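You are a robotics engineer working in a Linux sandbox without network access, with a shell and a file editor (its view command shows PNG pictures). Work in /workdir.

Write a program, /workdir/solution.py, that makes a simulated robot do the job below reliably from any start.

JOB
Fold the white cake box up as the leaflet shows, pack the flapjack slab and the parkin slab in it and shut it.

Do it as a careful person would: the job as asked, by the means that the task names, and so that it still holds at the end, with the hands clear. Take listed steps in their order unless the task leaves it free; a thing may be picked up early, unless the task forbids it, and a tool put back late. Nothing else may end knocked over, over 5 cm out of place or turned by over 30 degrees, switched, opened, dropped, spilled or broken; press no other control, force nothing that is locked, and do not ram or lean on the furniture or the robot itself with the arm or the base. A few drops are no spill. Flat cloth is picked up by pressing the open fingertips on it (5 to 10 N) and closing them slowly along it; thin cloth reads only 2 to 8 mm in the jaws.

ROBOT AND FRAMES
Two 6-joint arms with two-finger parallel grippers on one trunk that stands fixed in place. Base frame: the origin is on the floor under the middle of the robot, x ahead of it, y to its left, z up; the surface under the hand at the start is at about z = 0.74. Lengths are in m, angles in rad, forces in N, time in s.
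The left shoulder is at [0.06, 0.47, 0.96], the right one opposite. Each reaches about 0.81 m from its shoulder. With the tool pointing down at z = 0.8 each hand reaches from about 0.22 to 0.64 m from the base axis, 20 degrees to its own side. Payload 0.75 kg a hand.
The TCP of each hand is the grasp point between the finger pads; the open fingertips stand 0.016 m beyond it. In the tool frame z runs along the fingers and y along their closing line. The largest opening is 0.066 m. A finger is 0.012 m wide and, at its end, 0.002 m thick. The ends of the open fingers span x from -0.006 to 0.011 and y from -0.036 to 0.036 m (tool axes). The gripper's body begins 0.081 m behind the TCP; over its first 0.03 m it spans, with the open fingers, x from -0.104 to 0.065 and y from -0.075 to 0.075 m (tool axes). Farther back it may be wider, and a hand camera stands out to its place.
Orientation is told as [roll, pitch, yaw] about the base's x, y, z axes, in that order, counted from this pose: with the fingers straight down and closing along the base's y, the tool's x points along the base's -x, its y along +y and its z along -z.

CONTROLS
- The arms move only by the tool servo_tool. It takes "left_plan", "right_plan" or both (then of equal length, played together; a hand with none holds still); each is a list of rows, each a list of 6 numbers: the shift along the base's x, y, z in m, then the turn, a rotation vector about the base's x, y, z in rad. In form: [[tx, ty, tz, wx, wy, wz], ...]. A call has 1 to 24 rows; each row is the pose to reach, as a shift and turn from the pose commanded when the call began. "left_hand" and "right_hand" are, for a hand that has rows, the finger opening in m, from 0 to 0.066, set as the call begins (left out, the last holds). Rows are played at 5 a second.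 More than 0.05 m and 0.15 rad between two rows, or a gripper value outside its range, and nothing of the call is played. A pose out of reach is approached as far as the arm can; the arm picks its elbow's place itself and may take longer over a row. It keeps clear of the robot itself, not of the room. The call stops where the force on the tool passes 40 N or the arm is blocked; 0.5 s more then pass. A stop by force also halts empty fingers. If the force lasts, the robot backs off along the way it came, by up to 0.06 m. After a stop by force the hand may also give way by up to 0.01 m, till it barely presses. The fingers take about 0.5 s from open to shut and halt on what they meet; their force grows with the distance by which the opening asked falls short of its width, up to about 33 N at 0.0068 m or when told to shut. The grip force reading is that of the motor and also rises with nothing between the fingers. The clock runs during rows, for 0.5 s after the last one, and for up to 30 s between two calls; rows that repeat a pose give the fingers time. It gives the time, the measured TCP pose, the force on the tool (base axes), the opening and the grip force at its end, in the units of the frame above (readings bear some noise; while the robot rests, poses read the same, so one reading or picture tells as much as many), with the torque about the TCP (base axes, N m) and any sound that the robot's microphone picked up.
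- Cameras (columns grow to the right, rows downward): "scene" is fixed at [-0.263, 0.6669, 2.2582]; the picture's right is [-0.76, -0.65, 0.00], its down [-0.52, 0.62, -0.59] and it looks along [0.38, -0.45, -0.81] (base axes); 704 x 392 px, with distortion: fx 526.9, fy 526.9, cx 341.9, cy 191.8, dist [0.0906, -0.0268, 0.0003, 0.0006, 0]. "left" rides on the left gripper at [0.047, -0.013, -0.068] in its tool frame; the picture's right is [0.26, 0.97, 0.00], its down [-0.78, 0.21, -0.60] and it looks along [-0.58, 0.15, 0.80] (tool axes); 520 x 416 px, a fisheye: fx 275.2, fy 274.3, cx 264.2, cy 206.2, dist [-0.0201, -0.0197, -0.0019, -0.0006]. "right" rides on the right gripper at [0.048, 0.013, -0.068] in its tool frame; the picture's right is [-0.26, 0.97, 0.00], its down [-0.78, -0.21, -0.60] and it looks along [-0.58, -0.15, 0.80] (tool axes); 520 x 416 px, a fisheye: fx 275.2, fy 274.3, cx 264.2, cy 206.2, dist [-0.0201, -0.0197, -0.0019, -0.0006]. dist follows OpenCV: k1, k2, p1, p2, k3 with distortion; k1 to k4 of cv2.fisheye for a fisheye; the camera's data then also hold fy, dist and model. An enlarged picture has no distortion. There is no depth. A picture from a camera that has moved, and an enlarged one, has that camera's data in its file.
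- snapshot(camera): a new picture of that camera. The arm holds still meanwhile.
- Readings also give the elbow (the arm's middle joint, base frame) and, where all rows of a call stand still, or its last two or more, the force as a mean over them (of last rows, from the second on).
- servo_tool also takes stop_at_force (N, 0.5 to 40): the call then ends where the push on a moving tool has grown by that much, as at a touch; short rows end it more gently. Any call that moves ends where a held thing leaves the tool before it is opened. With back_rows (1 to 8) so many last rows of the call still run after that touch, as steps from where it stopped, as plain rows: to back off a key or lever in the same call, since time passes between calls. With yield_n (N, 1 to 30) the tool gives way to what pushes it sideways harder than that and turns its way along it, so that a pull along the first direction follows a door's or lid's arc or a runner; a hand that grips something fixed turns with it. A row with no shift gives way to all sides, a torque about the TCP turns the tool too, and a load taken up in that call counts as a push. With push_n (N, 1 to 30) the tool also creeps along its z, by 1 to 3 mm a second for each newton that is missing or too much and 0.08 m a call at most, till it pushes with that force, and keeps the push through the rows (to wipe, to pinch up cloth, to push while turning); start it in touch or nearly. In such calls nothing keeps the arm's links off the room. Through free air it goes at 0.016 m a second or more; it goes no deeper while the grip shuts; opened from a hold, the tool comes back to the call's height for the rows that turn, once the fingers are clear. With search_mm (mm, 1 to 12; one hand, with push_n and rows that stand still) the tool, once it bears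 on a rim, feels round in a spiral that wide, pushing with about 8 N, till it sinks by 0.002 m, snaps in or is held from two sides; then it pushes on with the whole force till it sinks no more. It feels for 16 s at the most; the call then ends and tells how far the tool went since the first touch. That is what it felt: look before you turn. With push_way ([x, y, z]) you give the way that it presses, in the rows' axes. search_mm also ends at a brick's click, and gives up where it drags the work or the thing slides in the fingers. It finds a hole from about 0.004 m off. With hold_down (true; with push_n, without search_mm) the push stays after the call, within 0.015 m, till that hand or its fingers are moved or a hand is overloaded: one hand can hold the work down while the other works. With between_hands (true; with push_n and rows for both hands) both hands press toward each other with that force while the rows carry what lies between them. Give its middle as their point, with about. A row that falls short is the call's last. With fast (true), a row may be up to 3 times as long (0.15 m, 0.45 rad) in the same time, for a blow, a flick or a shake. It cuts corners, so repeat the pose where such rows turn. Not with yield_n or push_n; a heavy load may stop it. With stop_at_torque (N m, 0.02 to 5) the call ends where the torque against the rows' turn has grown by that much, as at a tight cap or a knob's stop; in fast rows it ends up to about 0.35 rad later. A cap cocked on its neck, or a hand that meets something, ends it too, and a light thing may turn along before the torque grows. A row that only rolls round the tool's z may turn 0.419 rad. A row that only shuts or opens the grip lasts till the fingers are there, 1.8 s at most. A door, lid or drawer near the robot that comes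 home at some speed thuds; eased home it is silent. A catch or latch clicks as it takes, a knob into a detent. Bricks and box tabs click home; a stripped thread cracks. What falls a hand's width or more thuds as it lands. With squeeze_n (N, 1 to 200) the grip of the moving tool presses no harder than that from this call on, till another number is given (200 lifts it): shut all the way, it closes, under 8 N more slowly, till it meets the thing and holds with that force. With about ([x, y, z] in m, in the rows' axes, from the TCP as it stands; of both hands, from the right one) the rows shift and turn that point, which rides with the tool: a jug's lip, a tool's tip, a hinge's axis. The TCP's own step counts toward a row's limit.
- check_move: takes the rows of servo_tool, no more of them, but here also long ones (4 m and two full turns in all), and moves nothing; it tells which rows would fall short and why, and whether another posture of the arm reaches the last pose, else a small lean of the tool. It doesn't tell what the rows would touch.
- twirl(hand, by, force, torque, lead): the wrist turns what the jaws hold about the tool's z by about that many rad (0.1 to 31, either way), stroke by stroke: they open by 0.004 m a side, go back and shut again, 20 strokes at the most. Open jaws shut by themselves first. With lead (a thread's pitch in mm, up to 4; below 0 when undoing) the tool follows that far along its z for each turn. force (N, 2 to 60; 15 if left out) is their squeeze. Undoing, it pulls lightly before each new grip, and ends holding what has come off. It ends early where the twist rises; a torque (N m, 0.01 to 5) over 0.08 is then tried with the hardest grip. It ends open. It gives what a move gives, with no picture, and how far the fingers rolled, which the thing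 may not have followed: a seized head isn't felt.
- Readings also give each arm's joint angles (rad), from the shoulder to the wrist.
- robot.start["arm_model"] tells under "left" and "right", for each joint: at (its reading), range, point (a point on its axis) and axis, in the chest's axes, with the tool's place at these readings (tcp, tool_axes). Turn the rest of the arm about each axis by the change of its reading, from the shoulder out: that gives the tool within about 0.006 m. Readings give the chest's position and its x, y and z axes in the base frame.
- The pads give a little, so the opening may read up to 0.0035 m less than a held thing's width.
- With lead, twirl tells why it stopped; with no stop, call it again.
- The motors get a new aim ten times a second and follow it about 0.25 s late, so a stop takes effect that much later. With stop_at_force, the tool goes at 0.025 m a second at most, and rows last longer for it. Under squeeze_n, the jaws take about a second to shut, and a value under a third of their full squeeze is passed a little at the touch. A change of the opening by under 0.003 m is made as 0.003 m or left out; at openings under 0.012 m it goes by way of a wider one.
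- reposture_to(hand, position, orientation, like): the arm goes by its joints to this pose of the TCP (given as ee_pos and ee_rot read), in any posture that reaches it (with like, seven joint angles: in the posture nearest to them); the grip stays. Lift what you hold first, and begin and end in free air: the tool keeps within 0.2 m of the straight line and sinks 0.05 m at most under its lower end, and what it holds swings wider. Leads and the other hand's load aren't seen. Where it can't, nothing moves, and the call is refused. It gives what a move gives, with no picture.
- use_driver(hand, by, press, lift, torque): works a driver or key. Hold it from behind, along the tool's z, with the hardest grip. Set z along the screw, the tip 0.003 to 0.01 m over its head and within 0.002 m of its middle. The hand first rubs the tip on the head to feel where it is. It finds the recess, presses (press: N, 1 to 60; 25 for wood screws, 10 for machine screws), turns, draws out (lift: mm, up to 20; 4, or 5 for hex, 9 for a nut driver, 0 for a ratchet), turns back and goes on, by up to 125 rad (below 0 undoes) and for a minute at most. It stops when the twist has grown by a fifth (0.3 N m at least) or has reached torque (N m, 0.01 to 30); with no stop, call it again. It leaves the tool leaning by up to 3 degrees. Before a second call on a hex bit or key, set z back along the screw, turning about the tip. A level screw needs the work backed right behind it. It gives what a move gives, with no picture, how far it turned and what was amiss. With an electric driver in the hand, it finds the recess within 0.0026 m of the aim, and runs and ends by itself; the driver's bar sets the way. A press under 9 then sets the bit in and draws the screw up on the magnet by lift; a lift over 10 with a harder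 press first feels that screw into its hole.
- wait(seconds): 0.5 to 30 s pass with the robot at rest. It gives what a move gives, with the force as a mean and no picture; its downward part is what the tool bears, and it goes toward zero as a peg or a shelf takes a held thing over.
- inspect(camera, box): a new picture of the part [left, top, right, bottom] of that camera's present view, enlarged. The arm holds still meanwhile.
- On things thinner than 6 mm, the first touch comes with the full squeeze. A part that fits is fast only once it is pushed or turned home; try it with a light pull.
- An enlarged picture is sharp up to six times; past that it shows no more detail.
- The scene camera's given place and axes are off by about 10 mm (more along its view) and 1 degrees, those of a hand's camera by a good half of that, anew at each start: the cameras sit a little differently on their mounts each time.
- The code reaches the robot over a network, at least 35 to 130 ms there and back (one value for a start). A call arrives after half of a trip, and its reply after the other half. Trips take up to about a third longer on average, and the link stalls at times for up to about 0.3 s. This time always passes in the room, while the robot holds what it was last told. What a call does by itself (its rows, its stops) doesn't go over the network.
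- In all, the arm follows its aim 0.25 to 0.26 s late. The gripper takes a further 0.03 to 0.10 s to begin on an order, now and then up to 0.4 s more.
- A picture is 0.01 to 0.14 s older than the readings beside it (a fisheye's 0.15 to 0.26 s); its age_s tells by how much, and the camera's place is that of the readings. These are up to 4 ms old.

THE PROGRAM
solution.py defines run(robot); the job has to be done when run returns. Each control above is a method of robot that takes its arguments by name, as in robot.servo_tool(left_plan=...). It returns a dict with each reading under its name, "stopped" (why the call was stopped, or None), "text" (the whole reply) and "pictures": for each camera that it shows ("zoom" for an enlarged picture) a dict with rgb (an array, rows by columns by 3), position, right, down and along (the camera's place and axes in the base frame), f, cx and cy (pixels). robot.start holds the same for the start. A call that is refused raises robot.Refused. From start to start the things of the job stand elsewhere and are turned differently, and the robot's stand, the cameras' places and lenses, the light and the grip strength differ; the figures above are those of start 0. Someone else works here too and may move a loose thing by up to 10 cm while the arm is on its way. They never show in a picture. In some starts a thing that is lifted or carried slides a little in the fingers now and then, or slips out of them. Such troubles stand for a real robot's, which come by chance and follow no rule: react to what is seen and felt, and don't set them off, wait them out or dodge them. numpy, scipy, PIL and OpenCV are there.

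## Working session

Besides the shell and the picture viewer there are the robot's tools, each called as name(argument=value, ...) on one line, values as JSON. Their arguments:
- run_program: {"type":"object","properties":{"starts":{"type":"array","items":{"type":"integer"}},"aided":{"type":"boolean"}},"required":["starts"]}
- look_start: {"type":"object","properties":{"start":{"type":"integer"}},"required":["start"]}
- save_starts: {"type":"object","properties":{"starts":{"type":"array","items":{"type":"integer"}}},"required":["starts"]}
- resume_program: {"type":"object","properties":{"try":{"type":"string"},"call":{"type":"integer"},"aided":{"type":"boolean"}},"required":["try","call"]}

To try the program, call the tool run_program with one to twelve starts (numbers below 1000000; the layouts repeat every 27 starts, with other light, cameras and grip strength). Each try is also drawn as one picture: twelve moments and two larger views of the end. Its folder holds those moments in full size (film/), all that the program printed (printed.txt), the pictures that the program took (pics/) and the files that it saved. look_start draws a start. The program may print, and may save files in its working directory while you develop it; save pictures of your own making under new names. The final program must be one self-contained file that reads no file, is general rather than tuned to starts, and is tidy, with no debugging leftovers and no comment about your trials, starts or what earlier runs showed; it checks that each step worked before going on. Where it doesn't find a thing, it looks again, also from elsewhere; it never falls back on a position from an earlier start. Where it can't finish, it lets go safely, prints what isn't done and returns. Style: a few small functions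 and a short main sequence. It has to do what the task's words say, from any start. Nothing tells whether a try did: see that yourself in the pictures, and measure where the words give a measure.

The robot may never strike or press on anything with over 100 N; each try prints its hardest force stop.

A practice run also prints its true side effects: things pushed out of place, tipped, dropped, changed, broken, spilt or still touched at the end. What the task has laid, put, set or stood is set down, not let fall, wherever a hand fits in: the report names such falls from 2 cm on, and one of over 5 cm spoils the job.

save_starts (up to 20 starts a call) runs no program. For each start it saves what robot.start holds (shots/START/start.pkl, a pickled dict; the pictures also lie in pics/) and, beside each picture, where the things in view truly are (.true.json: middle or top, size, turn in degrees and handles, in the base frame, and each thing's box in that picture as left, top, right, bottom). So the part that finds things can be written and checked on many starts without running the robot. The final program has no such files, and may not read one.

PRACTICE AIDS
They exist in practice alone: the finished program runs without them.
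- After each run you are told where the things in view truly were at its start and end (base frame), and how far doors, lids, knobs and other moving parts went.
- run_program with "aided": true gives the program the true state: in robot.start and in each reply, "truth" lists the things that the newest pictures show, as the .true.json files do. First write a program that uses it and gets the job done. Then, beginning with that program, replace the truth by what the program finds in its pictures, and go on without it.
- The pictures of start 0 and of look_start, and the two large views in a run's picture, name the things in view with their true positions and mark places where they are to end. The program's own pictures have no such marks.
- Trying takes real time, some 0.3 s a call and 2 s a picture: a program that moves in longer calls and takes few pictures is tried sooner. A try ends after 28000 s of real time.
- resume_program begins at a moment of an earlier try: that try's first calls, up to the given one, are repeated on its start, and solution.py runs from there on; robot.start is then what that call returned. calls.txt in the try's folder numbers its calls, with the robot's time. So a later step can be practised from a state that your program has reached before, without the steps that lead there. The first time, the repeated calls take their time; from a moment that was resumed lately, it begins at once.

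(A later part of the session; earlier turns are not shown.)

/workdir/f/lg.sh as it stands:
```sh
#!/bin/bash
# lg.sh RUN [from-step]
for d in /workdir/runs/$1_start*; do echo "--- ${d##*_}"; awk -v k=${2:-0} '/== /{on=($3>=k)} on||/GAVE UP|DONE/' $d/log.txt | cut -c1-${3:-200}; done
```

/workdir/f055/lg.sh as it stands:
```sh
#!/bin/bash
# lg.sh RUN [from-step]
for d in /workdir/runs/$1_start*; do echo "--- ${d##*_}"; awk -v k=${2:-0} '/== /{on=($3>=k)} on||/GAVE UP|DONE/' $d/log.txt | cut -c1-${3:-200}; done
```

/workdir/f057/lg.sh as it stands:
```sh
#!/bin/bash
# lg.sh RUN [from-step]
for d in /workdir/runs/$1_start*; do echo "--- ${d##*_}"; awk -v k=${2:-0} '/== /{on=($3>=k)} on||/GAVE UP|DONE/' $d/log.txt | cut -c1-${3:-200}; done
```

```bash
cd /workdir/f; ls -la; ./lg.sh 058 10 200 | head -150
```

```text
total 148
drwxr-xr-x  2 agent agent  4096 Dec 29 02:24 .
drwxr-xr-x 10 agent agent  4096 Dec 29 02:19 ..
-rw-r--r--  1 agent agent 15946 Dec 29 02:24 a_core.py
-rw-r--r--  1 agent agent  2679 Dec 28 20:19 b_box.py
-rwxr-xr-x  1 agent agent   593 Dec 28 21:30 c.py
-rw-r--r--  1 agent agent 14968 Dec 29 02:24 c_see.py
-rw-r--r--  1 agent agent  7470 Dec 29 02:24 d_moves.py
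-rw-r--r--  1 agent agent  3812 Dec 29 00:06 dry.py
-rw-r--r--  1 agent agent 23879 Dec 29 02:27 e_steps.py
-rw-r--r--  1 agent agent   279 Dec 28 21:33 ed.py
-rw-r--r--  1 agent agent  3745 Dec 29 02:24 g_main.py
-rwxr-xr-x  1 agent agent   187 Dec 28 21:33 lg.sh
-rw-r--r--  1 agent agent  1096 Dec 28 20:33 lib.py
-rwxr-xr-x  1 agent agent   755 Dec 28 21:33 mk.py
-rw-r--r--  1 agent agent  1165 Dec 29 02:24 reg.py
-rw-r--r--  1 agent agent  2303 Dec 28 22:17 replay.py
-rw-r--r--  1 agent agent  1437 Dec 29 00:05 scan.py
-rw-r--r--  1 agent agent   548 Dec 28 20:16 t0.py
-rw-r--r--  1 agent agent   968 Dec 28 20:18 t1.py
-rw-r--r--  1 agent agent  2371 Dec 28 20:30 t2.py
-rw-r--r--  1 agent agent  1170 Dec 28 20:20 t3.py
-rw-r--r--  1 agent agent   964 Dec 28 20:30 t4.py
-rw-r--r--  1 agent agent  8210 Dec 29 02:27 z_dev.py
--- start1
506 == 10 folding the flap t=959 min=64
520  look [ 379. -153.    0.] 0.85 err [-1.6  0.  -0.5]
567  look [ 378. -175.    0.] 0.60 err [ -2.7 -21.8  -0.6] flap=59/66
567 == 11 locking the front wall's tabs t=1066 min=73
570  FAILED Failed('the box has been moved') ['bring', 'carry_box', 'take_front', 'come', 'confirm']
576  look [ 379. -175.    1.] 0.65 err [ -1.4 -22.2  -0.4]
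593  look [344. -15.  -0.] 0.94 err [-1.7 -0.5 -0.1] base=0/-0 back=38/38
605  look [343. -13.   0.] 0.90 err [-3.6  1.   0.4] top=88/90 inner=88/89
605 == 12 packing the slabs t=1130 min=77
611  slabs [450. 452.   0.] [ 446. -452.    2.]
668  slabs [306. -12.  92.] [374. -12.  90.]
670  look [339. -15.   0.] 0.95 err [-1.1 -1.4  0.1]
670 == 13 shutting the lid t=1255 min=85
724  look [339. -17.  -0.] 0.96 err [-1.  -1.4 -0.3] FBE=91/90 back=94/88 lid=88/94 flap=59/85
724 DONE t=1335 real=5612
--- start13
472 == 10 folding the flap t=886 min=62
485  look [ 373. -157.   -0.] 0.88 err [-0.2 -1.1 -0.4]
532  look [ 372. -177.   -0.] 0.66 err [ -1.5 -22.1  -0.5] flap=64/68
532 == 11 locking the front wall's tabs t=991 min=71
535  FAILED Failed('the box has been moved') ['bring', 'carry_box', 'take_front', 'come', 'confirm']
541  look [ 373. -156.   -0.] 0.78 err [-0.4 -1.2 -0.5]
558  look [343. -15.   0.] 0.91 err [-0.7 -1.7  0. ] base=0/0 back=38/38
572  look [341. -14.  -0.] 0.92 err [-2.3 -0.3 -0.2] top=88/89 inner=88/90
572 == 12 packing the slabs t=1056 min=76
578  slabs [450. 452. 178.] [ 446. -452.    2.]
630  slabs [306.  -8.  86.] [370. -12.  90.]
632  look [341. -16.   0.] 0.91 err [-0.6 -2.8  0.1]
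632 == 13 shutting the lid t=1173 min=84
686  look [342. -18.   0.] 0.96 err [-0.3 -1.5  0.1] FBE=92/90 back=100/88 lid=82/94 flap=64/85
686 DONE t=1254 real=5522
--- start15
457 == 10 folding the flap t=906 min=60
471  look [ 372. -155.   -0.] 0.88 err [-0.4 -0.3 -0.8]
506  look [ 373. -153.   -0.] 0.82 err [-0.6 -0.2 -0.9] flap=51/71
506 == 11 locking the front wall's tabs t=994 min=66
523  look [344. -18.  -0.] 0.88 err [-1.4 -2.6 -0.2] base=0/0 back=38/38
533  look [344. -18.  -0.] 0.88 err [-1.3 -2.4  0.1] top=88/87 inner=88/92
533 == 12 packing the slabs t=1044 min=70
539  slabs [338. 472.  98.] [ 450. -452.  178.]
591  slabs [378. -12.  90.] [314. -20.  88.]
593  look [344. -18.  -0.] 0.86 err [-1.1 -2.4 -0.1]
593 == 13 shutting the lid t=1168 min=78
648  look [344. -24.  -0.] 0.79 err [-1.  -2.8 -0.4] back=89/88 lid=94/92 flap=51/88
648 DONE t=1253 real=5169
--- start17
489 == 10 folding the flap t=963 min=68
502  look [ 375. -152.   -0.] 0.93 err [ 0.5 -0.7 -0.4]
537  look [ 375. -152.   -1.] 0.87 err [-0.8 -1.  -0.5] flap=76/69
537 == 11 locking the front wall's tabs t=1048 min=74
552  look [346. -14.  -0.] 0.94 err [ 0.   0.6 -0.2] base=0/-0 back=38/37
562  look [345. -13.  -0.] 0.93 err [-1.   1.6 -0.2] top=88/90 inner=88/89
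562 == 12 packing the slabs t=1094 min=77
568  slabs [454. 452.   0.] [ 450. -452.  178.]
621  slabs [310. -12.  90.] [374. -12.  90.]
623  look [344. -14.   0.] 0.93 err [ 0.3  0.3 -0.2]
623 == 13 shutting the lid t=1216 min=85
682  look [343. -18.  -0.] 0.97 err [-0.5 -1.2 -0.3] back=90/88 lid=90/94 flap=76/86 NBE=92/91
682 DONE t=1304 real=5643
--- start19
464 == 10 folding the flap t=883 min=58
480  look [ 373. -151.    0.] 0.94 err [ 0.2  2.1 -0.1]
514  look [ 373. -174.    1.] 0.68 err [ -1.9 -23.3  -0.1] flap=83/70
514 == 11 locking the front wall's tabs t=968 min=65
517  FAILED Failed('the box has been moved') ['bring', 'carry_box', 'take_front', 'come', 'confirm']
523  look [ 376. -174.    1.] 0.71 err [  0.9 -22.9   0. ]
539  look [352. -15.  -0.] 0.92 err [ 0.   2.6 -0.1] base=0/0 back=39/39
550  look [349. -13.   0.] 0.87 err [-2.7  4.5  0.4] top=88/89 inner=88/90
550 == 12 packing the slabs t=1029 min=69
556  slabs [450. 456. 178.] [ 446. -452.    0.]
606  slabs [318.  -8.  88.] [382. -12.  90.]
608  look [351. -16.  -0.] 0.88 err [-0.7  2.   0.3]
608 == 13 shutting the lid t=1143 min=76
661  look [350. -21.  -0.] 0.97 err [-0.6 -1.   0.2] FBE=92/90 back=92/87 lid=88/92 flap=83/87
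661 DONE t=1220 real=5030
--- start21
469 == 10 folding the flap t=896 min=60
485  look [ 375. -147.    0.] 0.86 err [-0.5  0.7 -1. ]
520  look [ 375. -159.   -0.] 0.78 err [ -1.5 -12.1  -1.7] flap=57/66
520 == 11 locking the front wall's tabs t=984 min=67
535  look [345. -16.  -0.] 0.81 err [-1.7  0.5 -0.4] base=0/-0 back=40/40
547  look [346. -16.  -0.] 0.82 err [-1.3  0.5 -0.3] top=88/89 inner=88/90
547 == 12 packing the slabs t=1032 min=70
553  slabs [450. 452.   2.] [ 450. -452.    0.]
567   NOTE ['pack_slabs', 'move_slab'] ['stopped in row 2 (right hand): the held thing left the tool; the commanded pose is now the measured one']
567  FAILED Failed('stopped in row 2 (right hand): the held thing left the tool; the commanded pose is now the measured one') ['pack_slabs', 'move_slab', 'move', 'move_both', 'play_', 'play']
573  look [346. -19.  -0.] 0.84 err [-1.2 -2.7 -0.3]
579  slabs [450. 452.   2.] [ 446. -452.    0.]
642  slabs [374. -24.  90.] [310. -24.  92.]
644  look [345. -16.   0.] 0.79 err [-0.9  0.3 -0.2]
644 == 13 shutting the lid t=1214 min=81
704  look [347. -18.   0.] 0.89 err [-0.1 -1.2 -0.1] back=90/88 lid=91/94 flap=57/85 NBE=92/90
704 DONE t=1303 real=5407
--- start23
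453 == 10 folding the flap t=886 min=63
467  look [ 373. -152.   -1.] 0.92 err [-0.1  0.2 -0.1]
508  look [ 372. -150.   -2.] 0.83 err [-0.3  2.4 -0.1] flap=68/65
508 == 11 locking the front wall's tabs t=984 min=71
523  look [348. -12.  -0.] 0.96 err [ 0.3  0.8 -0. ] base=0/0 back=39/39
537  look [347. -12.  -0.] 0.96 err [-0.5  1.1 -0.1] top=88/90 inner=88/89
537 == 12 packing the slabs t=1037 min=75
543  slabs [450. 452.   0.] [ 446. -452.    0.]
599  slabs [314.  -8.  88.] [378.  -8.  90.]
601  look [347. -12.  -0.] 0.96 err [ 0.5  0.8 -0. ]
601 == 13 shutting the lid t=1164 min=83
629  FAILED Failed('injected') ['shut_lid', 'tuck_flap', 'tuck', 'move_both', 'play_']
639  look [347. -16.  -0.] 0.84 err [-0.1 -1.4  0.4] back=46/48 lid=38/33 flap=68/71
695  look [347. -21.  -1.] 0.97 err [-0.4 -0.9  0.2] FBE=92/90 back=88/88 lid=92/93 flap=68/86 NBE=92/90
695 DONE t=1311 real=5886
--- start26
426 == 10 folding the flap t=831 min=56
443  look [ 373. -153.   -0.] 0.92 err [ 1.1  0.4 -0.1]
477  look [ 374. -151.   -0.] 0.85 err [ 0.1  0.5 -0.3] flap=68/67
477 == 11 locking the front wall's tabs t=920 min=63
492  look [346. -15.   0.] 0.85 err [-0.   1.5  0.3] base=0/-0 back=39/39
506  look [345. -15.  -0.] 0.85 err [-0.8  2.1  0.1] top=88/89
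506 == 12 packing the slabs t=972 min=66
512  slabs [450. 452.   0.] [ 322. -472.   22.]
567  slabs [378. -16.  88.] [314. -16.  92.]
569  look [346. -16.  -0.] 0.84 err [-0.5  1.2  0.3]
569 == 13 shutting the lid t=1099 min=74
624  look [346. -22.   0.] 0.96 err [ 0.5 -0.9  0. ] back=91/88 lid=90/93 flap=68/86
624 DONE t=1184 real=4957
--- start45
463 == 10 folding the flap t=891 min=63
479  look [ 375. -149.   -0.] 0.94 err [ 1.1  3.  -0.6]
513  look [ 375. -149.   -1.] 0.84 err [ 0.2  1.5 -0.6] flap=62/65
513 == 11 locking the front wall's tabs t=978 min=70
528  look [348. -12.  -1.] 0.82 err [ 1.6  3.  -0.4] base=0/-0 back=39/39
538  look [345. -11.  -0.] 0.84 err [-1.4  3.9  0.1] top=106/90 inner=93/89
538 == 12 packing the slabs t=1023 min=73
547  slabs [ 450. -452.  178.] [454. 452.   0.]
601  slabs [318.  -8.  88.] [378.  -8.  90.]
603  look [348. -13.  -1.] 0.80 err [ 1.1  2.2 -0.1]
603 == 13 shutting the lid t=1154 min=82
660  look [345. -19.  86.] 0.46 err [-1.6 -2.8 86.6] FBE=91/91 back=-3/88 lid=0/93 flap=62/87
665  FAILED Failed('the right hand has met something on its way') ['bring', 'carry_box', 'take_front', 'come', 'reach', 'settle']
671  look [348.  -6.  93.] 0.63 err [-2.5 -0.9 89.7] back=2/88 lid=42/95
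676  FAILED Failed('the right hand has met something on its way') ['bring', 'carry_box', 'take_front', 'come', 'reach', 'settle']
682  look [354.   6.  97.] 0.63 err [-2.1 -0.1 89.7] back=-2/88 lid=42/95
687  FAILED Failed('the right hand has met something on its way') ['bring', 'carry_box', 'take_front', 'come', 'reach', 'settle']
693  look [358.  16. 101.] 0.65 err [-1.1 -1.2 89.6] back=-0/88 lid=44/95
693 GAVE UP Failed('the right hand has met something on its way') 
--- start47
466 == 10 folding the flap t=884 min=59
480  look [ 392. -148.   -0.] 0.87 err [-0.4  0.5 -0. ]
529  look [ 392. -146.   -0.] 0.80 err [-0.4  0.2  0.2] flap=63/71
529 == 11 locking the front wall's tabs t=995 min=68
546  look [389. -14.  -1.] 0.85 err [-1.1  0.4 -0.2] base=0/-0 back=39/39
```

```bash
cd /workdir/f; ./lg.sh 058 12 200 | sed -n '/start47/,$p'; ls /workdir/runs | tail -15
```

```text
--- start47
560 == 12 packing the slabs t=1048 min=72
566  slabs [450. 452.   0.] [ 446. -452.  178.]
625  slabs [358. -12.  86.] [422. -16.  88.]
627  look [390. -16.  -1.] 0.86 err [-0.7 -1.  -0.2]
627 == 13 shutting the lid t=1178 min=80
684  look [390. -19.  89.] 0.59 err [-0.3 -1.3 89.7] FBE=91/92 back=5/88 lid=0/92 flap=63/88
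689  FAILED Failed('the right hand has met something on its way') ['bring', 'carry_box', 'take_front', 'come', 'reach', 'settle']
695  look [393.  -8.  93.] 0.57 err [-1.3 -0.2 89.5] back=1/88 lid=0/95 flap=63/85
701  FAILED Failed('the right hand has met something on its way') ['bring', 'carry_box', 'take_front', 'come', 'reach', 'settle']
707  look [399.   4.  95.] 0.58 err [-1.2 -1.1 89.5] back=0/88 lid=0/95
713  FAILED Failed('the right hand has met something on its way') ['bring', 'carry_box', 'take_front', 'come', 'reach', 'settle']
719  look [401.  12.  97.] 0.54 err [-1.5 -0.7 89.1] back=-2/88 lid=0/95
719 GAVE UP Failed('the right hand has met something on its way') 
--- start5
524 == 12 packing the slabs t=999 min=72
530  slabs [450. 452. 178.] [ 454. -452.    0.]
584  slabs [318.  -8.  90.] [382. -12.  90.]
586  look [354. -19.  -0.] 0.79 err [-1.   0.1  0.3]
586 == 13 shutting the lid t=1121 min=80
638  look [356. -19.  89.] 0.58 err [ 1.2 -0.9 89.4] back=2/88 lid=0/94 flap=72/85
643  FAILED Failed('the right hand has met something on its way') ['bring', 'carry_box', 'take_front', 'come', 'reach', 'settle']
649  look [359.  -7.  93.] 0.55 err [-0.2  0.7 89. ] back=-7/88 lid=-5/95
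654  FAILED Failed('the right hand has met something on its way') ['bring', 'carry_box', 'take_front', 'come', 'reach', 'settle']
660  look [363.   3.  98.] 0.58 err [ 0.2  0.2 89.6] back=-0/88 lid=0/95
665  FAILED Failed('the right hand has met something on its way') ['bring', 'carry_box', 'take_front', 'come', 'reach', 'settle']
671  look [367.  13. 101.] 0.56 err [ 1.3 -0.  89.1] back=0/88 lid=0/95
671 GAVE UP Failed('the right hand has met something on its way') 
--- start52
533 == 12 packing the slabs t=1009 min=68
539  slabs [450. 456. 178.] [ 446. -452.    0.]
588  slabs [378. -12.  88.] [318. -12.  92.]
590  look [350. -15.  -1.] 0.62 err [-0.4 -0.9 -0.2]
590 == 13 shutting the lid t=1125 min=76
643  look [349. -19.  -1.] 0.82 err [ 0.  -3.7 -0. ] back=91/87 lid=90/93 flap=52/87
643 DONE t=1204 real=5001
057_start5
057_start52
057_start7
058_start1
058_start13
058_start15
058_start17
058_start19
058_start21
058_start23
058_start26
058_start45
058_start47
058_start5
058_start52
```

```bash
cd /workdir/f; cat a_core.py b_box.py
```

```text
import re

import cv2
import numpy as np
from scipy.ndimage import map_coordinates
from scipy.optimize import least_squares
from scipy.spatial.transform import Rotation

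# Lengths are in mm throughout; they become metres only where the robot is called.
TABLE = 740.0
HANDS = ("left", "right")


class Failed(Exception):
    """A step could not be done."""


# ---------------------------------------------------------------- geometry

def vec(*a):
    return np.array(a, float)


def unit(v):
    return v / np.maximum(np.linalg.norm(v, axis=-1, keepdims=True), 1e-9)


def turn(w):
    """Rotation matrix of a rotation vector."""
    return cv2.Rodrigues(np.asarray(w, float))[0]


def turn_of(R):
    return Rotation.from_matrix(R).as_rotvec()


def rx(a):
    return turn((a, 0, 0))


def ry(a):
    return turn((0, a, 0))


def rz(a):
    return turn((0, 0, a))


def pose(R=np.eye(3), p=(0, 0, 0)):
    T = np.eye(4)
    T[:3, :3], T[:3, 3] = R, p
    return T


def nudge(x):
    """Small pose from a shift and a rotation vector."""
    return pose(turn(x[3:6]), x[:3])


def inv(T):
    return pose(T[:3, :3].T, -T[:3, :3].T @ T[:3, 3])


def put(T, points):
    return np.asarray(points, float) @ T[:3, :3].T + T[:3, 3]


def blend(A, B, t):
    w = turn_of(B[:3, :3] @ A[:3, :3].T)
    return pose(turn(w * t) @ A[:3, :3], A[:3, 3] + (B[:3, 3] - A[:3, 3]) * t)


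def gap(A, B):
    """Distance and angle between two poses."""
    return np.linalg.norm(A[:3, 3] - B[:3, 3]), np.linalg.norm(turn_of(A[:3, :3] @ B[:3, :3].T))


def on_table(x, y, yaw):
    """The pose of a spot: x, y and a turn in degrees."""
    return pose(rz(np.radians(yaw)), (x, y, TABLE))


def spot_of(T):
    return vec(T[0, 3], T[1, 3], np.degrees(np.arctan2(T[1, 0], T[0, 0])))


# ---------------------------------------------------------------- the arms

SIGN = {"left": -1, "right": 1}
SHOULDER = {"left": vec(60, 470, 960), "right": vec(60, -470, 960)}
UPPER_ARM, FOREARM, HAND = vec(59.55, 0, 300), 300.0, 199.7
JOINT_RANGE = np.array([[-3.05, 3.05], [-1.81, 1.22], [0.3, 3.1], [-3.05, 3.05], [-1.83, 2.19], [-3.05, 3.05]])
FLANGE = np.array([[0, 0, 1.0], [0, 1, 0], [-1, 0, 0]])
DOWN = np.diag([-1.0, 1, -1])
MIRROR = np.diag([1.0, -1, 1, 1])
FRICTION = vec(0.003, 0.001, 0.001, 0.0025, 0.002, 0.004)  # how far an unloaded joint trails its aim, rad
LOAD_FRICTION = vec(0, 0.0014, 0.0019, 0, 0, 0)  # how much further for each N m that it bears
LOAD_SAG = vec(0, 0.0026, 0.0027, 0, 0, 0)  # how far it sags for each N m
STIFFNESS = vec(160, 265, 280, 40, 85, 20) * 1000  # N mm per rad
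MOUNT = {"left": pose(turn((-0.5436, -0.4185, 1.264)), (47.5, -12.6, -67.6)),
         "right": pose(turn((-0.4483, -0.5823, 1.759)), (47.6, 12.7, -68.6))}
OPEN = 66.0
FREE = (0, 0, 0)
REST = vec(0.9, 0.5, 1.2, 0, 0.6, 0)
TIP = vec(3.4, 0, 15)  # middle of the ends of the shut fingers, in the tool frame


def other(hand):
    return HANDS[hand == HANDS[0]]


def forward(hand, q):
    s = SIGN[hand]
    upper = rz(s * q[0]) @ ry(q[1])
    fore = upper @ ry(q[2] - np.pi / 2)
    R = fore @ rx(s * q[3]) @ ry(q[4]) @ rx(s * q[5])
    return pose(R @ FLANGE, SHOULDER[hand] + upper @ UPPER_ARM + FOREARM * fore[:, 0] + HAND * R[:, 0])


def inverse(hand, T, near=None):
    """Joint angles for a tool pose, with the wrist posture nearest to near; None if it is too far away."""
    s, length = SIGN[hand], np.linalg.norm(UPPER_ARM)
    w = T[:3, 3] - HAND * T[:3, 2] - SHOULDER[hand]
    heading, r, d = np.arctan2(w[1], w[0]), np.hypot(w[0], w[1]), np.linalg.norm(w)
    c = (length ** 2 + d * d - FOREARM ** 2) / (2 * length * d)
    if c >= 1:
        return None
    rise = np.arctan2(w[2], r) + np.arccos(c)
    shoulder = np.arctan2(UPPER_ARM[2], UPPER_ARM[0]) - rise
    pitch = -np.arctan2(w[2] - length * np.sin(rise), r - length * np.cos(rise))
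    M = (rz(heading) @ ry(pitch)).T @ T[:3, :3] @ FLANGE.T
    q = vec(s * heading, shoulder, pitch - shoulder + np.pi / 2, s * np.arctan2(M[1, 0], -M[2, 0]),
            np.arccos(np.clip(M[0, 0], -1, 1)), s * np.arctan2(M[0, 1], M[0, 2]))
    if near is None:
        return q
    return min([near + wrapped(o - near) for o in (q, flipped(q))], key=lambda o: np.abs(o - near).sum())


def wrapped(a):
    return (a + np.pi) % (2 * np.pi) - np.pi


def flipped(q):
    """The wrist's other posture for the same tool pose."""
    return wrapped(q * (1, 1, 1, 1, -1, 1) + (0, 0, 0, np.pi, 0, np.pi))


def weight_load(q):
    """Moments of the arm's own weight about its joints, N m."""
    pitch = q[1] + q[2] - np.pi / 2
    hand = np.cos(pitch) * np.cos(q[4]) - np.sin(pitch) * np.sin(q[4]) * np.cos(q[3])
    elbow = 3.7 * np.cos(pitch) + 0.62 * hand
    return vec(0, elbow + 0.0212 * (ry(q[1]) @ UPPER_ARM)[0], elbow, 0, 0, 0)


def joint_room(q):
    return -1 if q is None else min((q - JOINT_RANGE[:, 0]).min(), (JOINT_RANGE[:, 1] - q).min())


def lean(heading, tilt, roll=0):
    """Tool axes: fingers tilted from straight down toward a heading, then rolled (degrees)."""
    return rz(np.radians(heading)) @ ry(-np.radians(tilt)) @ DOWN @ rz(np.radians(roll))


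def spin(T, point, axis, degrees):
    """The pose T turned about an axis through point."""
    return pose(p=point) @ pose(turn(unit(vec(*axis)) * np.radians(degrees))) @ pose(p=-vec(*point)) @ T


def raised(T, height):
    return pose(p=(0, 0, height)) @ T


def backed(T, distance):
    """The tool pose drawn back along its fingers."""
    return T @ pose(p=(0, 0, -distance))


def tool_at(point, R, part=TIP):
    """Tool pose that has the given part of the tool at point."""
    return pose(R, np.asarray(point, float) - R @ part)


class Arm:
    """One arm: its calibration, its last command and the state of its joints' friction."""

    def __init__(self, name, reading):
        self.name = self.hand = name  # what the robot calls it, and the side on which the program takes it to be
        self.mirror = np.eye(4)  # takes the program's world to the robot's
        self.error = np.zeros(12)  # shift and turn of the shoulder, then the joints' offsets
        self.mount, self.white, self.clear = MOUNT[name], None, None  # its camera's place, white and unhidden pixels
        self.grip = OPEN  # the opening last asked for
        self.read(reading)
        self.restart()

    def read(self, reading):
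        R = Rotation.from_euler("xyz", reading[self.name + "_ee_rot"]).as_matrix() @ DOWN
        joints = np.delete(reading[self.name + "_joint angles"], 2)
        q = inverse(self.name, pose(R, np.array(reading[self.name + "_ee_pos"]) * 1000), joints)
        self.q = joints if q is None else q
        self.force = put(self.mirror, reading[self.name + "_ft_force"])
        self.opening = reading[self.name + "_opening"] * 1000

    def reflect(self):
        self.hand, self.mirror, self.mount = other(self.hand), MIRROR, MIRROR @ self.mount
        self.error = self.error * (1, -1, 1, -1, 1, -1, 1, 1, 1, 1, 1, 1)

    def restart(self):
        self.command, self.aim = forward(self.name, self.q), self.q
        self.slack, self.sag, self.push = np.zeros(6), np.zeros(6), np.zeros(3)

    def footing(self, error):
        S = pose(p=SHOULDER[self.hand])
        return S @ nudge(error[:6]) @ inv(S)

    def tool(self, q=None, error=None):
        """True tool pose at these joint readings."""
        error = self.error if error is None else error
        return self.footing(error) @ forward(self.hand, (self.q if q is None else q) + error[6:])

    def joints(self, T, near=None):
        """Joint readings at which the tool is truly at T."""
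        q = inverse(self.hand, inv(self.footing(self.error)) @ T, None if near is None else near + self.error[6:])
        return None if q is None else q - self.error[6:]

    def lag(self, part=TIP):
        """How far a part of the tool is from where it should be."""
        return put(self.tool(), part) - put(self.tool(self.aim), part)

    def reachable(self, T, near):
        q = self.joints(T, near)
        if joint_room(q) < 0:
            raise Failed(f"the {self.name} arm cannot reach its work")
        return q

    def row(self, state, origin):
        """The servo row for a state (joint angles, push), leading the joints by their friction; None takes that lead off."""
        if state is None:
            self.slack = np.zeros(6)
        else:
            self.slack = np.clip(self.slack + (state[:6] - self.aim) / 0.002, -1, 1)
            self.aim, self.push = state[:6], state[6:]
        load = weight_load(self.aim)
        lead = (FRICTION + LOAD_FRICTION * np.abs(load)) * self.slack - LOAD_SAG * load - self.sag
        self.command = forward(self.name, self.aim + lead + self.strain(self.aim))
        return [*((self.command[:3, 3] - origin[:3, 3]) / 1000), *turn_of(self.command[:3, :3] @ origin[:3, :3].T)]

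    def strain(self, q):
        """How far the joints must be led for the fingertips to press with the force self.push."""
        if not self.push.any():
            return 0
        tip = put(forward(self.hand, q), TIP)
        return vec(*[(put(forward(self.hand, q + d), TIP) - tip) @ self.push for d in np.eye(6) * 1e-4]) * 1e4 / STIFFNESS

    def learn_sag(self):
        """In free air: take what the joints fell short by as their sag."""
        self.sag = self.sag + self.q - self.aim
        self.aim = self.q


class Rig:
    """The robot, moved in true (calibrated) poses."""

    def __init__(self, robot):
        self.robot = robot
        self.arms = {h: Arm(h, robot.start) for h in HANDS}
        self.clicks, self.doubted = 0, np.zeros(3)
        self.edge = 0.0  # where the table begins

    def reflect(self):
        """From now on, see and move everything in a mirror that swaps left and right."""
        for arm in self.arms.values():
            arm.reflect()
        self.arms = {arm.hand: arm for arm in self.arms.values()}

    def call(self, control, **arguments):
        reply = getattr(self.robot, control)(**arguments)
        if "left_ee_pos" in reply:
            for arm in self.arms.values():
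                arm.read(reply)
            self.clicks += reply["text"].count("click")
        return reply

    def play(self, tracks, grips=None, rest=False, **options):
        """Run joint tracks (hand: list of joint angles and push) together; rest takes the lead off at the end."""
        steps = list(range(min(map(len, tracks.values())))) + [None] * rest
        for first in range(0, len(steps), 24):
            arguments = dict(options)
            for hand, track in tracks.items():
                arm, origin = self.arms[hand], self.arms[hand].command
                arguments[arm.name + "_plan"] = [arm.row(None if k is None else track[k], origin) for k in steps[first:first + 24]]
                if grips and hand in grips:
                    arm.grip = grips[hand]
                    arguments[arm.name + "_hand"] = arm.grip / 1000
            try:
                reply = self.call("servo_tool", **arguments)
            except self.robot.Refused as refusal:
                reply = {"stopped": str(refusal)}
            stopped = reply["stopped"] or ("a pose is out of reach" if "out of reach" in reply["text"] else None)
            released = re.search(r"row (\d+).*left the tool", stopped or "")
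            if released and any(self.arms[hand].grip > 0 for hand in tracks):
                return self.go_on(tracks, first + int(released[1]) - 1, rest, options)
            if stopped:
                for arm in self.arms.values():
                    arm.restart()
                raise Failed(stopped)

    def go_on(self, tracks, row, rest, options):
        """Card that comes free of opened fingers ends a call and takes the push off both arms: play the rest of it."""
        tracks = {hand: track[min(row, len(track) - 1):] for hand, track in tracks.items()}
        count = min(map(len, tracks.values()))
        for hand, arm in self.arms.items():
            arm.command = forward(arm.name, arm.q)
            tracks.setdefault(hand, [np.r_[arm.aim, arm.push]] * count)
        self.play(tracks, None, rest, **options)

    def move_both(self, paths, step=6.0, grips=None, hold=0, **options):
        """The hands' fingertips go straight from stop to stop, in step; a stop is a pose or (pose, push)."""
        P = pose(p=TIP)
        tracks = {hand: [np.r_[self.arms[hand].aim, self.arms[hand].push]] for hand in paths}
        for stops in zip(*paths.values()):
            legs, count = [], 1
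            for (hand, track), stop in zip(tracks.items(), stops):
                arm, force = self.arms[hand], track[-1][6:]
                T, push = stop if isinstance(stop, tuple) else (stop, force)
                A, B, change = arm.tool(track[-1][:6]) @ P, T @ P, vec(*push) - force
                distance, angle = gap(A, B)
                count = max(count, int(np.ceil(max(distance / step, angle / min(0.1, step / 60), np.linalg.norm(change) / 7))))
                legs.append((arm, track, A, B, force, change))
            for arm, track, A, B, force, change in legs:
                for t in (np.arange(count) + 1) / count:
                    track.append(np.r_[arm.reachable(blend(A, B, t) @ inv(P), track[-1][:6]), force + change * t])
        self.play({hand: track[1:] + track[-1:] * hold for hand, track in tracks.items()}, grips, **options)

    def move(self, hand, *stops, grip=None, **options):
        self.move_both({hand: stops}, grips=None if grip is None else {hand: grip}, **options)

    def swing(self, hand, q, grip=None):
        """Go through free air, straight in the joints' angles."""
        arm = self.arms[hand]
        path = [arm.tool(arm.aim + (q - arm.aim) * t) for t in np.linspace(0, 1, 13)]
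        need = max(max(d / 33, a / 0.11) for d, a in map(gap, path, path[1:]))
        count = int(np.ceil(max(12 * need, np.abs(q - arm.aim).max() / 0.2, 1)))
        track = [np.r_[arm.aim + (q - arm.aim) * min((k + 1) / count, 1), FREE] for k in range(count + 2)]
        self.play({hand: track}, None if grip is None else {hand: grip}, rest=True)

    def posture(self, hand, q):
        """Go through free air to these joint angles, in whichever posture the wrist is now."""
        arm = self.arms[hand]
        for detour in (None, 0, 1, -1):
            try:
                if detour is not None:
                    self.rejoint(hand, (arm.q + q) / 2 + vec(0.1 * detour, -0.12, 0, 0, 0, 0))
                return self.rejoint(hand, q)
            except self.robot.Refused:
                continue
        raise Failed(f"the {arm.name} arm finds no way to its work")

    def rejoint(self, hand, q):
        arm = self.arms[hand]
        goal = forward(arm.name, q - LOAD_SAG * weight_load(q))
        self.call("reposture_to", hand=arm.name, position=list(goal[:3, 3] / 1000), like=list(np.insert(q, 2, 0)),
                  orientation=list(Rotation.from_matrix(goal[:3, :3] @ DOWN).as_euler("xyz")))
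        arm.restart()
        arm.command, arm.aim = goal, q

    def settle(self, hand, T, within=1.0):
        """In free air: correct until the fingertips are at their goal."""
        arm = self.arms[hand]
        for _ in range(4):
            off = np.linalg.norm(put(arm.tool(), TIP) - put(T, TIP))
            if np.linalg.norm(arm.force) > 13:
                raise Failed(f"the {arm.name} hand has met something on its way")
            arm.learn_sag()
            if off < within:
                return
            self.move(hand, T, step=10, hold=2, rest=True)

    def reach(self, hand, *poses, step=25.0, grip=None, within=1.2):
        """Go through free air and end exactly at the last pose."""
        self.move(hand, *[(T, FREE) for T in poses], step=step, grip=grip, hold=2, rest=True)
        self.settle(hand, poses[-1], within)

    def picture(self, hand):
        arm = self.arms[hand]
        return View(arm, self.call("snapshot", camera=arm.name)["pictures"][arm.name])


# ---------------------------------------------------------------- the box

CARD = 3.0
# Panels of the blank: parent, the way outward from the crease, the crease's place along that way, outline.
# The blank's x runs toward its far side and its y toward the lid; the near panels mirror the far ones.
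# The crease between the base and the back wall lies on the table, and those two panels' angles count from it.
PANELS = {
    "base": (None, (0, -1), -76.5, [(81.5, -76.5), (81.5, 76.5)]),
    "far side": ("base", (1, 0), 81.5, [(81.5, -73.3), (130, -73.3), (130, 73.3), (81.5, 73.3)]),
    "far front ear": ("far side", (0, -1), 73.3, [(84.7, -73.3), (84.7, -131.7), (118, -131.7), (128, -111.5), (128, -73.3)]),
    "far back ear": ("far side", (0, 1), 73.3, [(128, 73.3), (128, 108), (118, 127.3), (85, 127.3), (85, 73.3)]),
    "front wall": ("base", (0, -1), 76.5, [(83.3, -124.6), (83.3, -82), (82, -76.5)]),
    "wall top": ("front wall", (0, -1), 124.6, [(79, -131.3), (79, -124.6)]),
    "inner wall": ("wall top", (0, -1), 131.3, [(28.5, -176), (30.5, -179), (60.5, -179), (62.5, -176), (75.5, -176), (79, -131.3)]),
    "back wall": (None, (0, 1), 76.5, [(82, 76.5), (82, 124.7)]),
    "lid": ("back wall", (0, 1), 124.7, [(78.3, 124.7), (78.3, 130), (77, 130), (77, 259.7), (78.3, 259.7), (78.3, 267.8)]),
    "far wing": ("lid", (1, 0), 77, [(77, 130), (85.5, 131.3), (93.5, 136.5), (101.5, 145.5), (109.7, 158), (117.7, 173.7), (117.7, 244.5), (77, 260)]),
    "flap": ("lid", (0, 1), 267.8, [(72, 267.8), (61, 306.6)]),
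}
for name, (parent, way, place, outline) in list(PANELS.items()):
    mirrored = np.array(outline)[::-1] * (-1, 1)
    if "far" in name:
        PANELS[name] = (parent, way, place, np.array(outline))
        PANELS[name.replace("far", "near")] = (parent.replace("far", "near"), (-way[0], way[1]), place, mirrored)
    else:
        PANELS[name] = (parent, way, place, np.r_[outline, mirrored])


class Box:
    """Where the blank lies on the table and how far each crease is folded (degrees)."""

    def __init__(self, spot, angles=None):
        self.spot, self.angles = vec(*spot), angles or dict.fromkeys(PANELS, 0.0)
        self.pose = on_table(*self.spot)

    def at(self, *spot):
        return Box(spot, self.angles)

    def folded(self, angles):
        return Box(self.spot, {**self.angles, **angles})

    def place(self, name):
        """Takes a panel's points from the flat blank to where they are now."""
        if name is None:
            return self.pose
        parent, (x, y), place, _ = PANELS[name]
        return self.place(parent) @ spin(np.eye(4), (x * place, y * place, CARD / 2), (y, -x, 0), self.angles[name])
```

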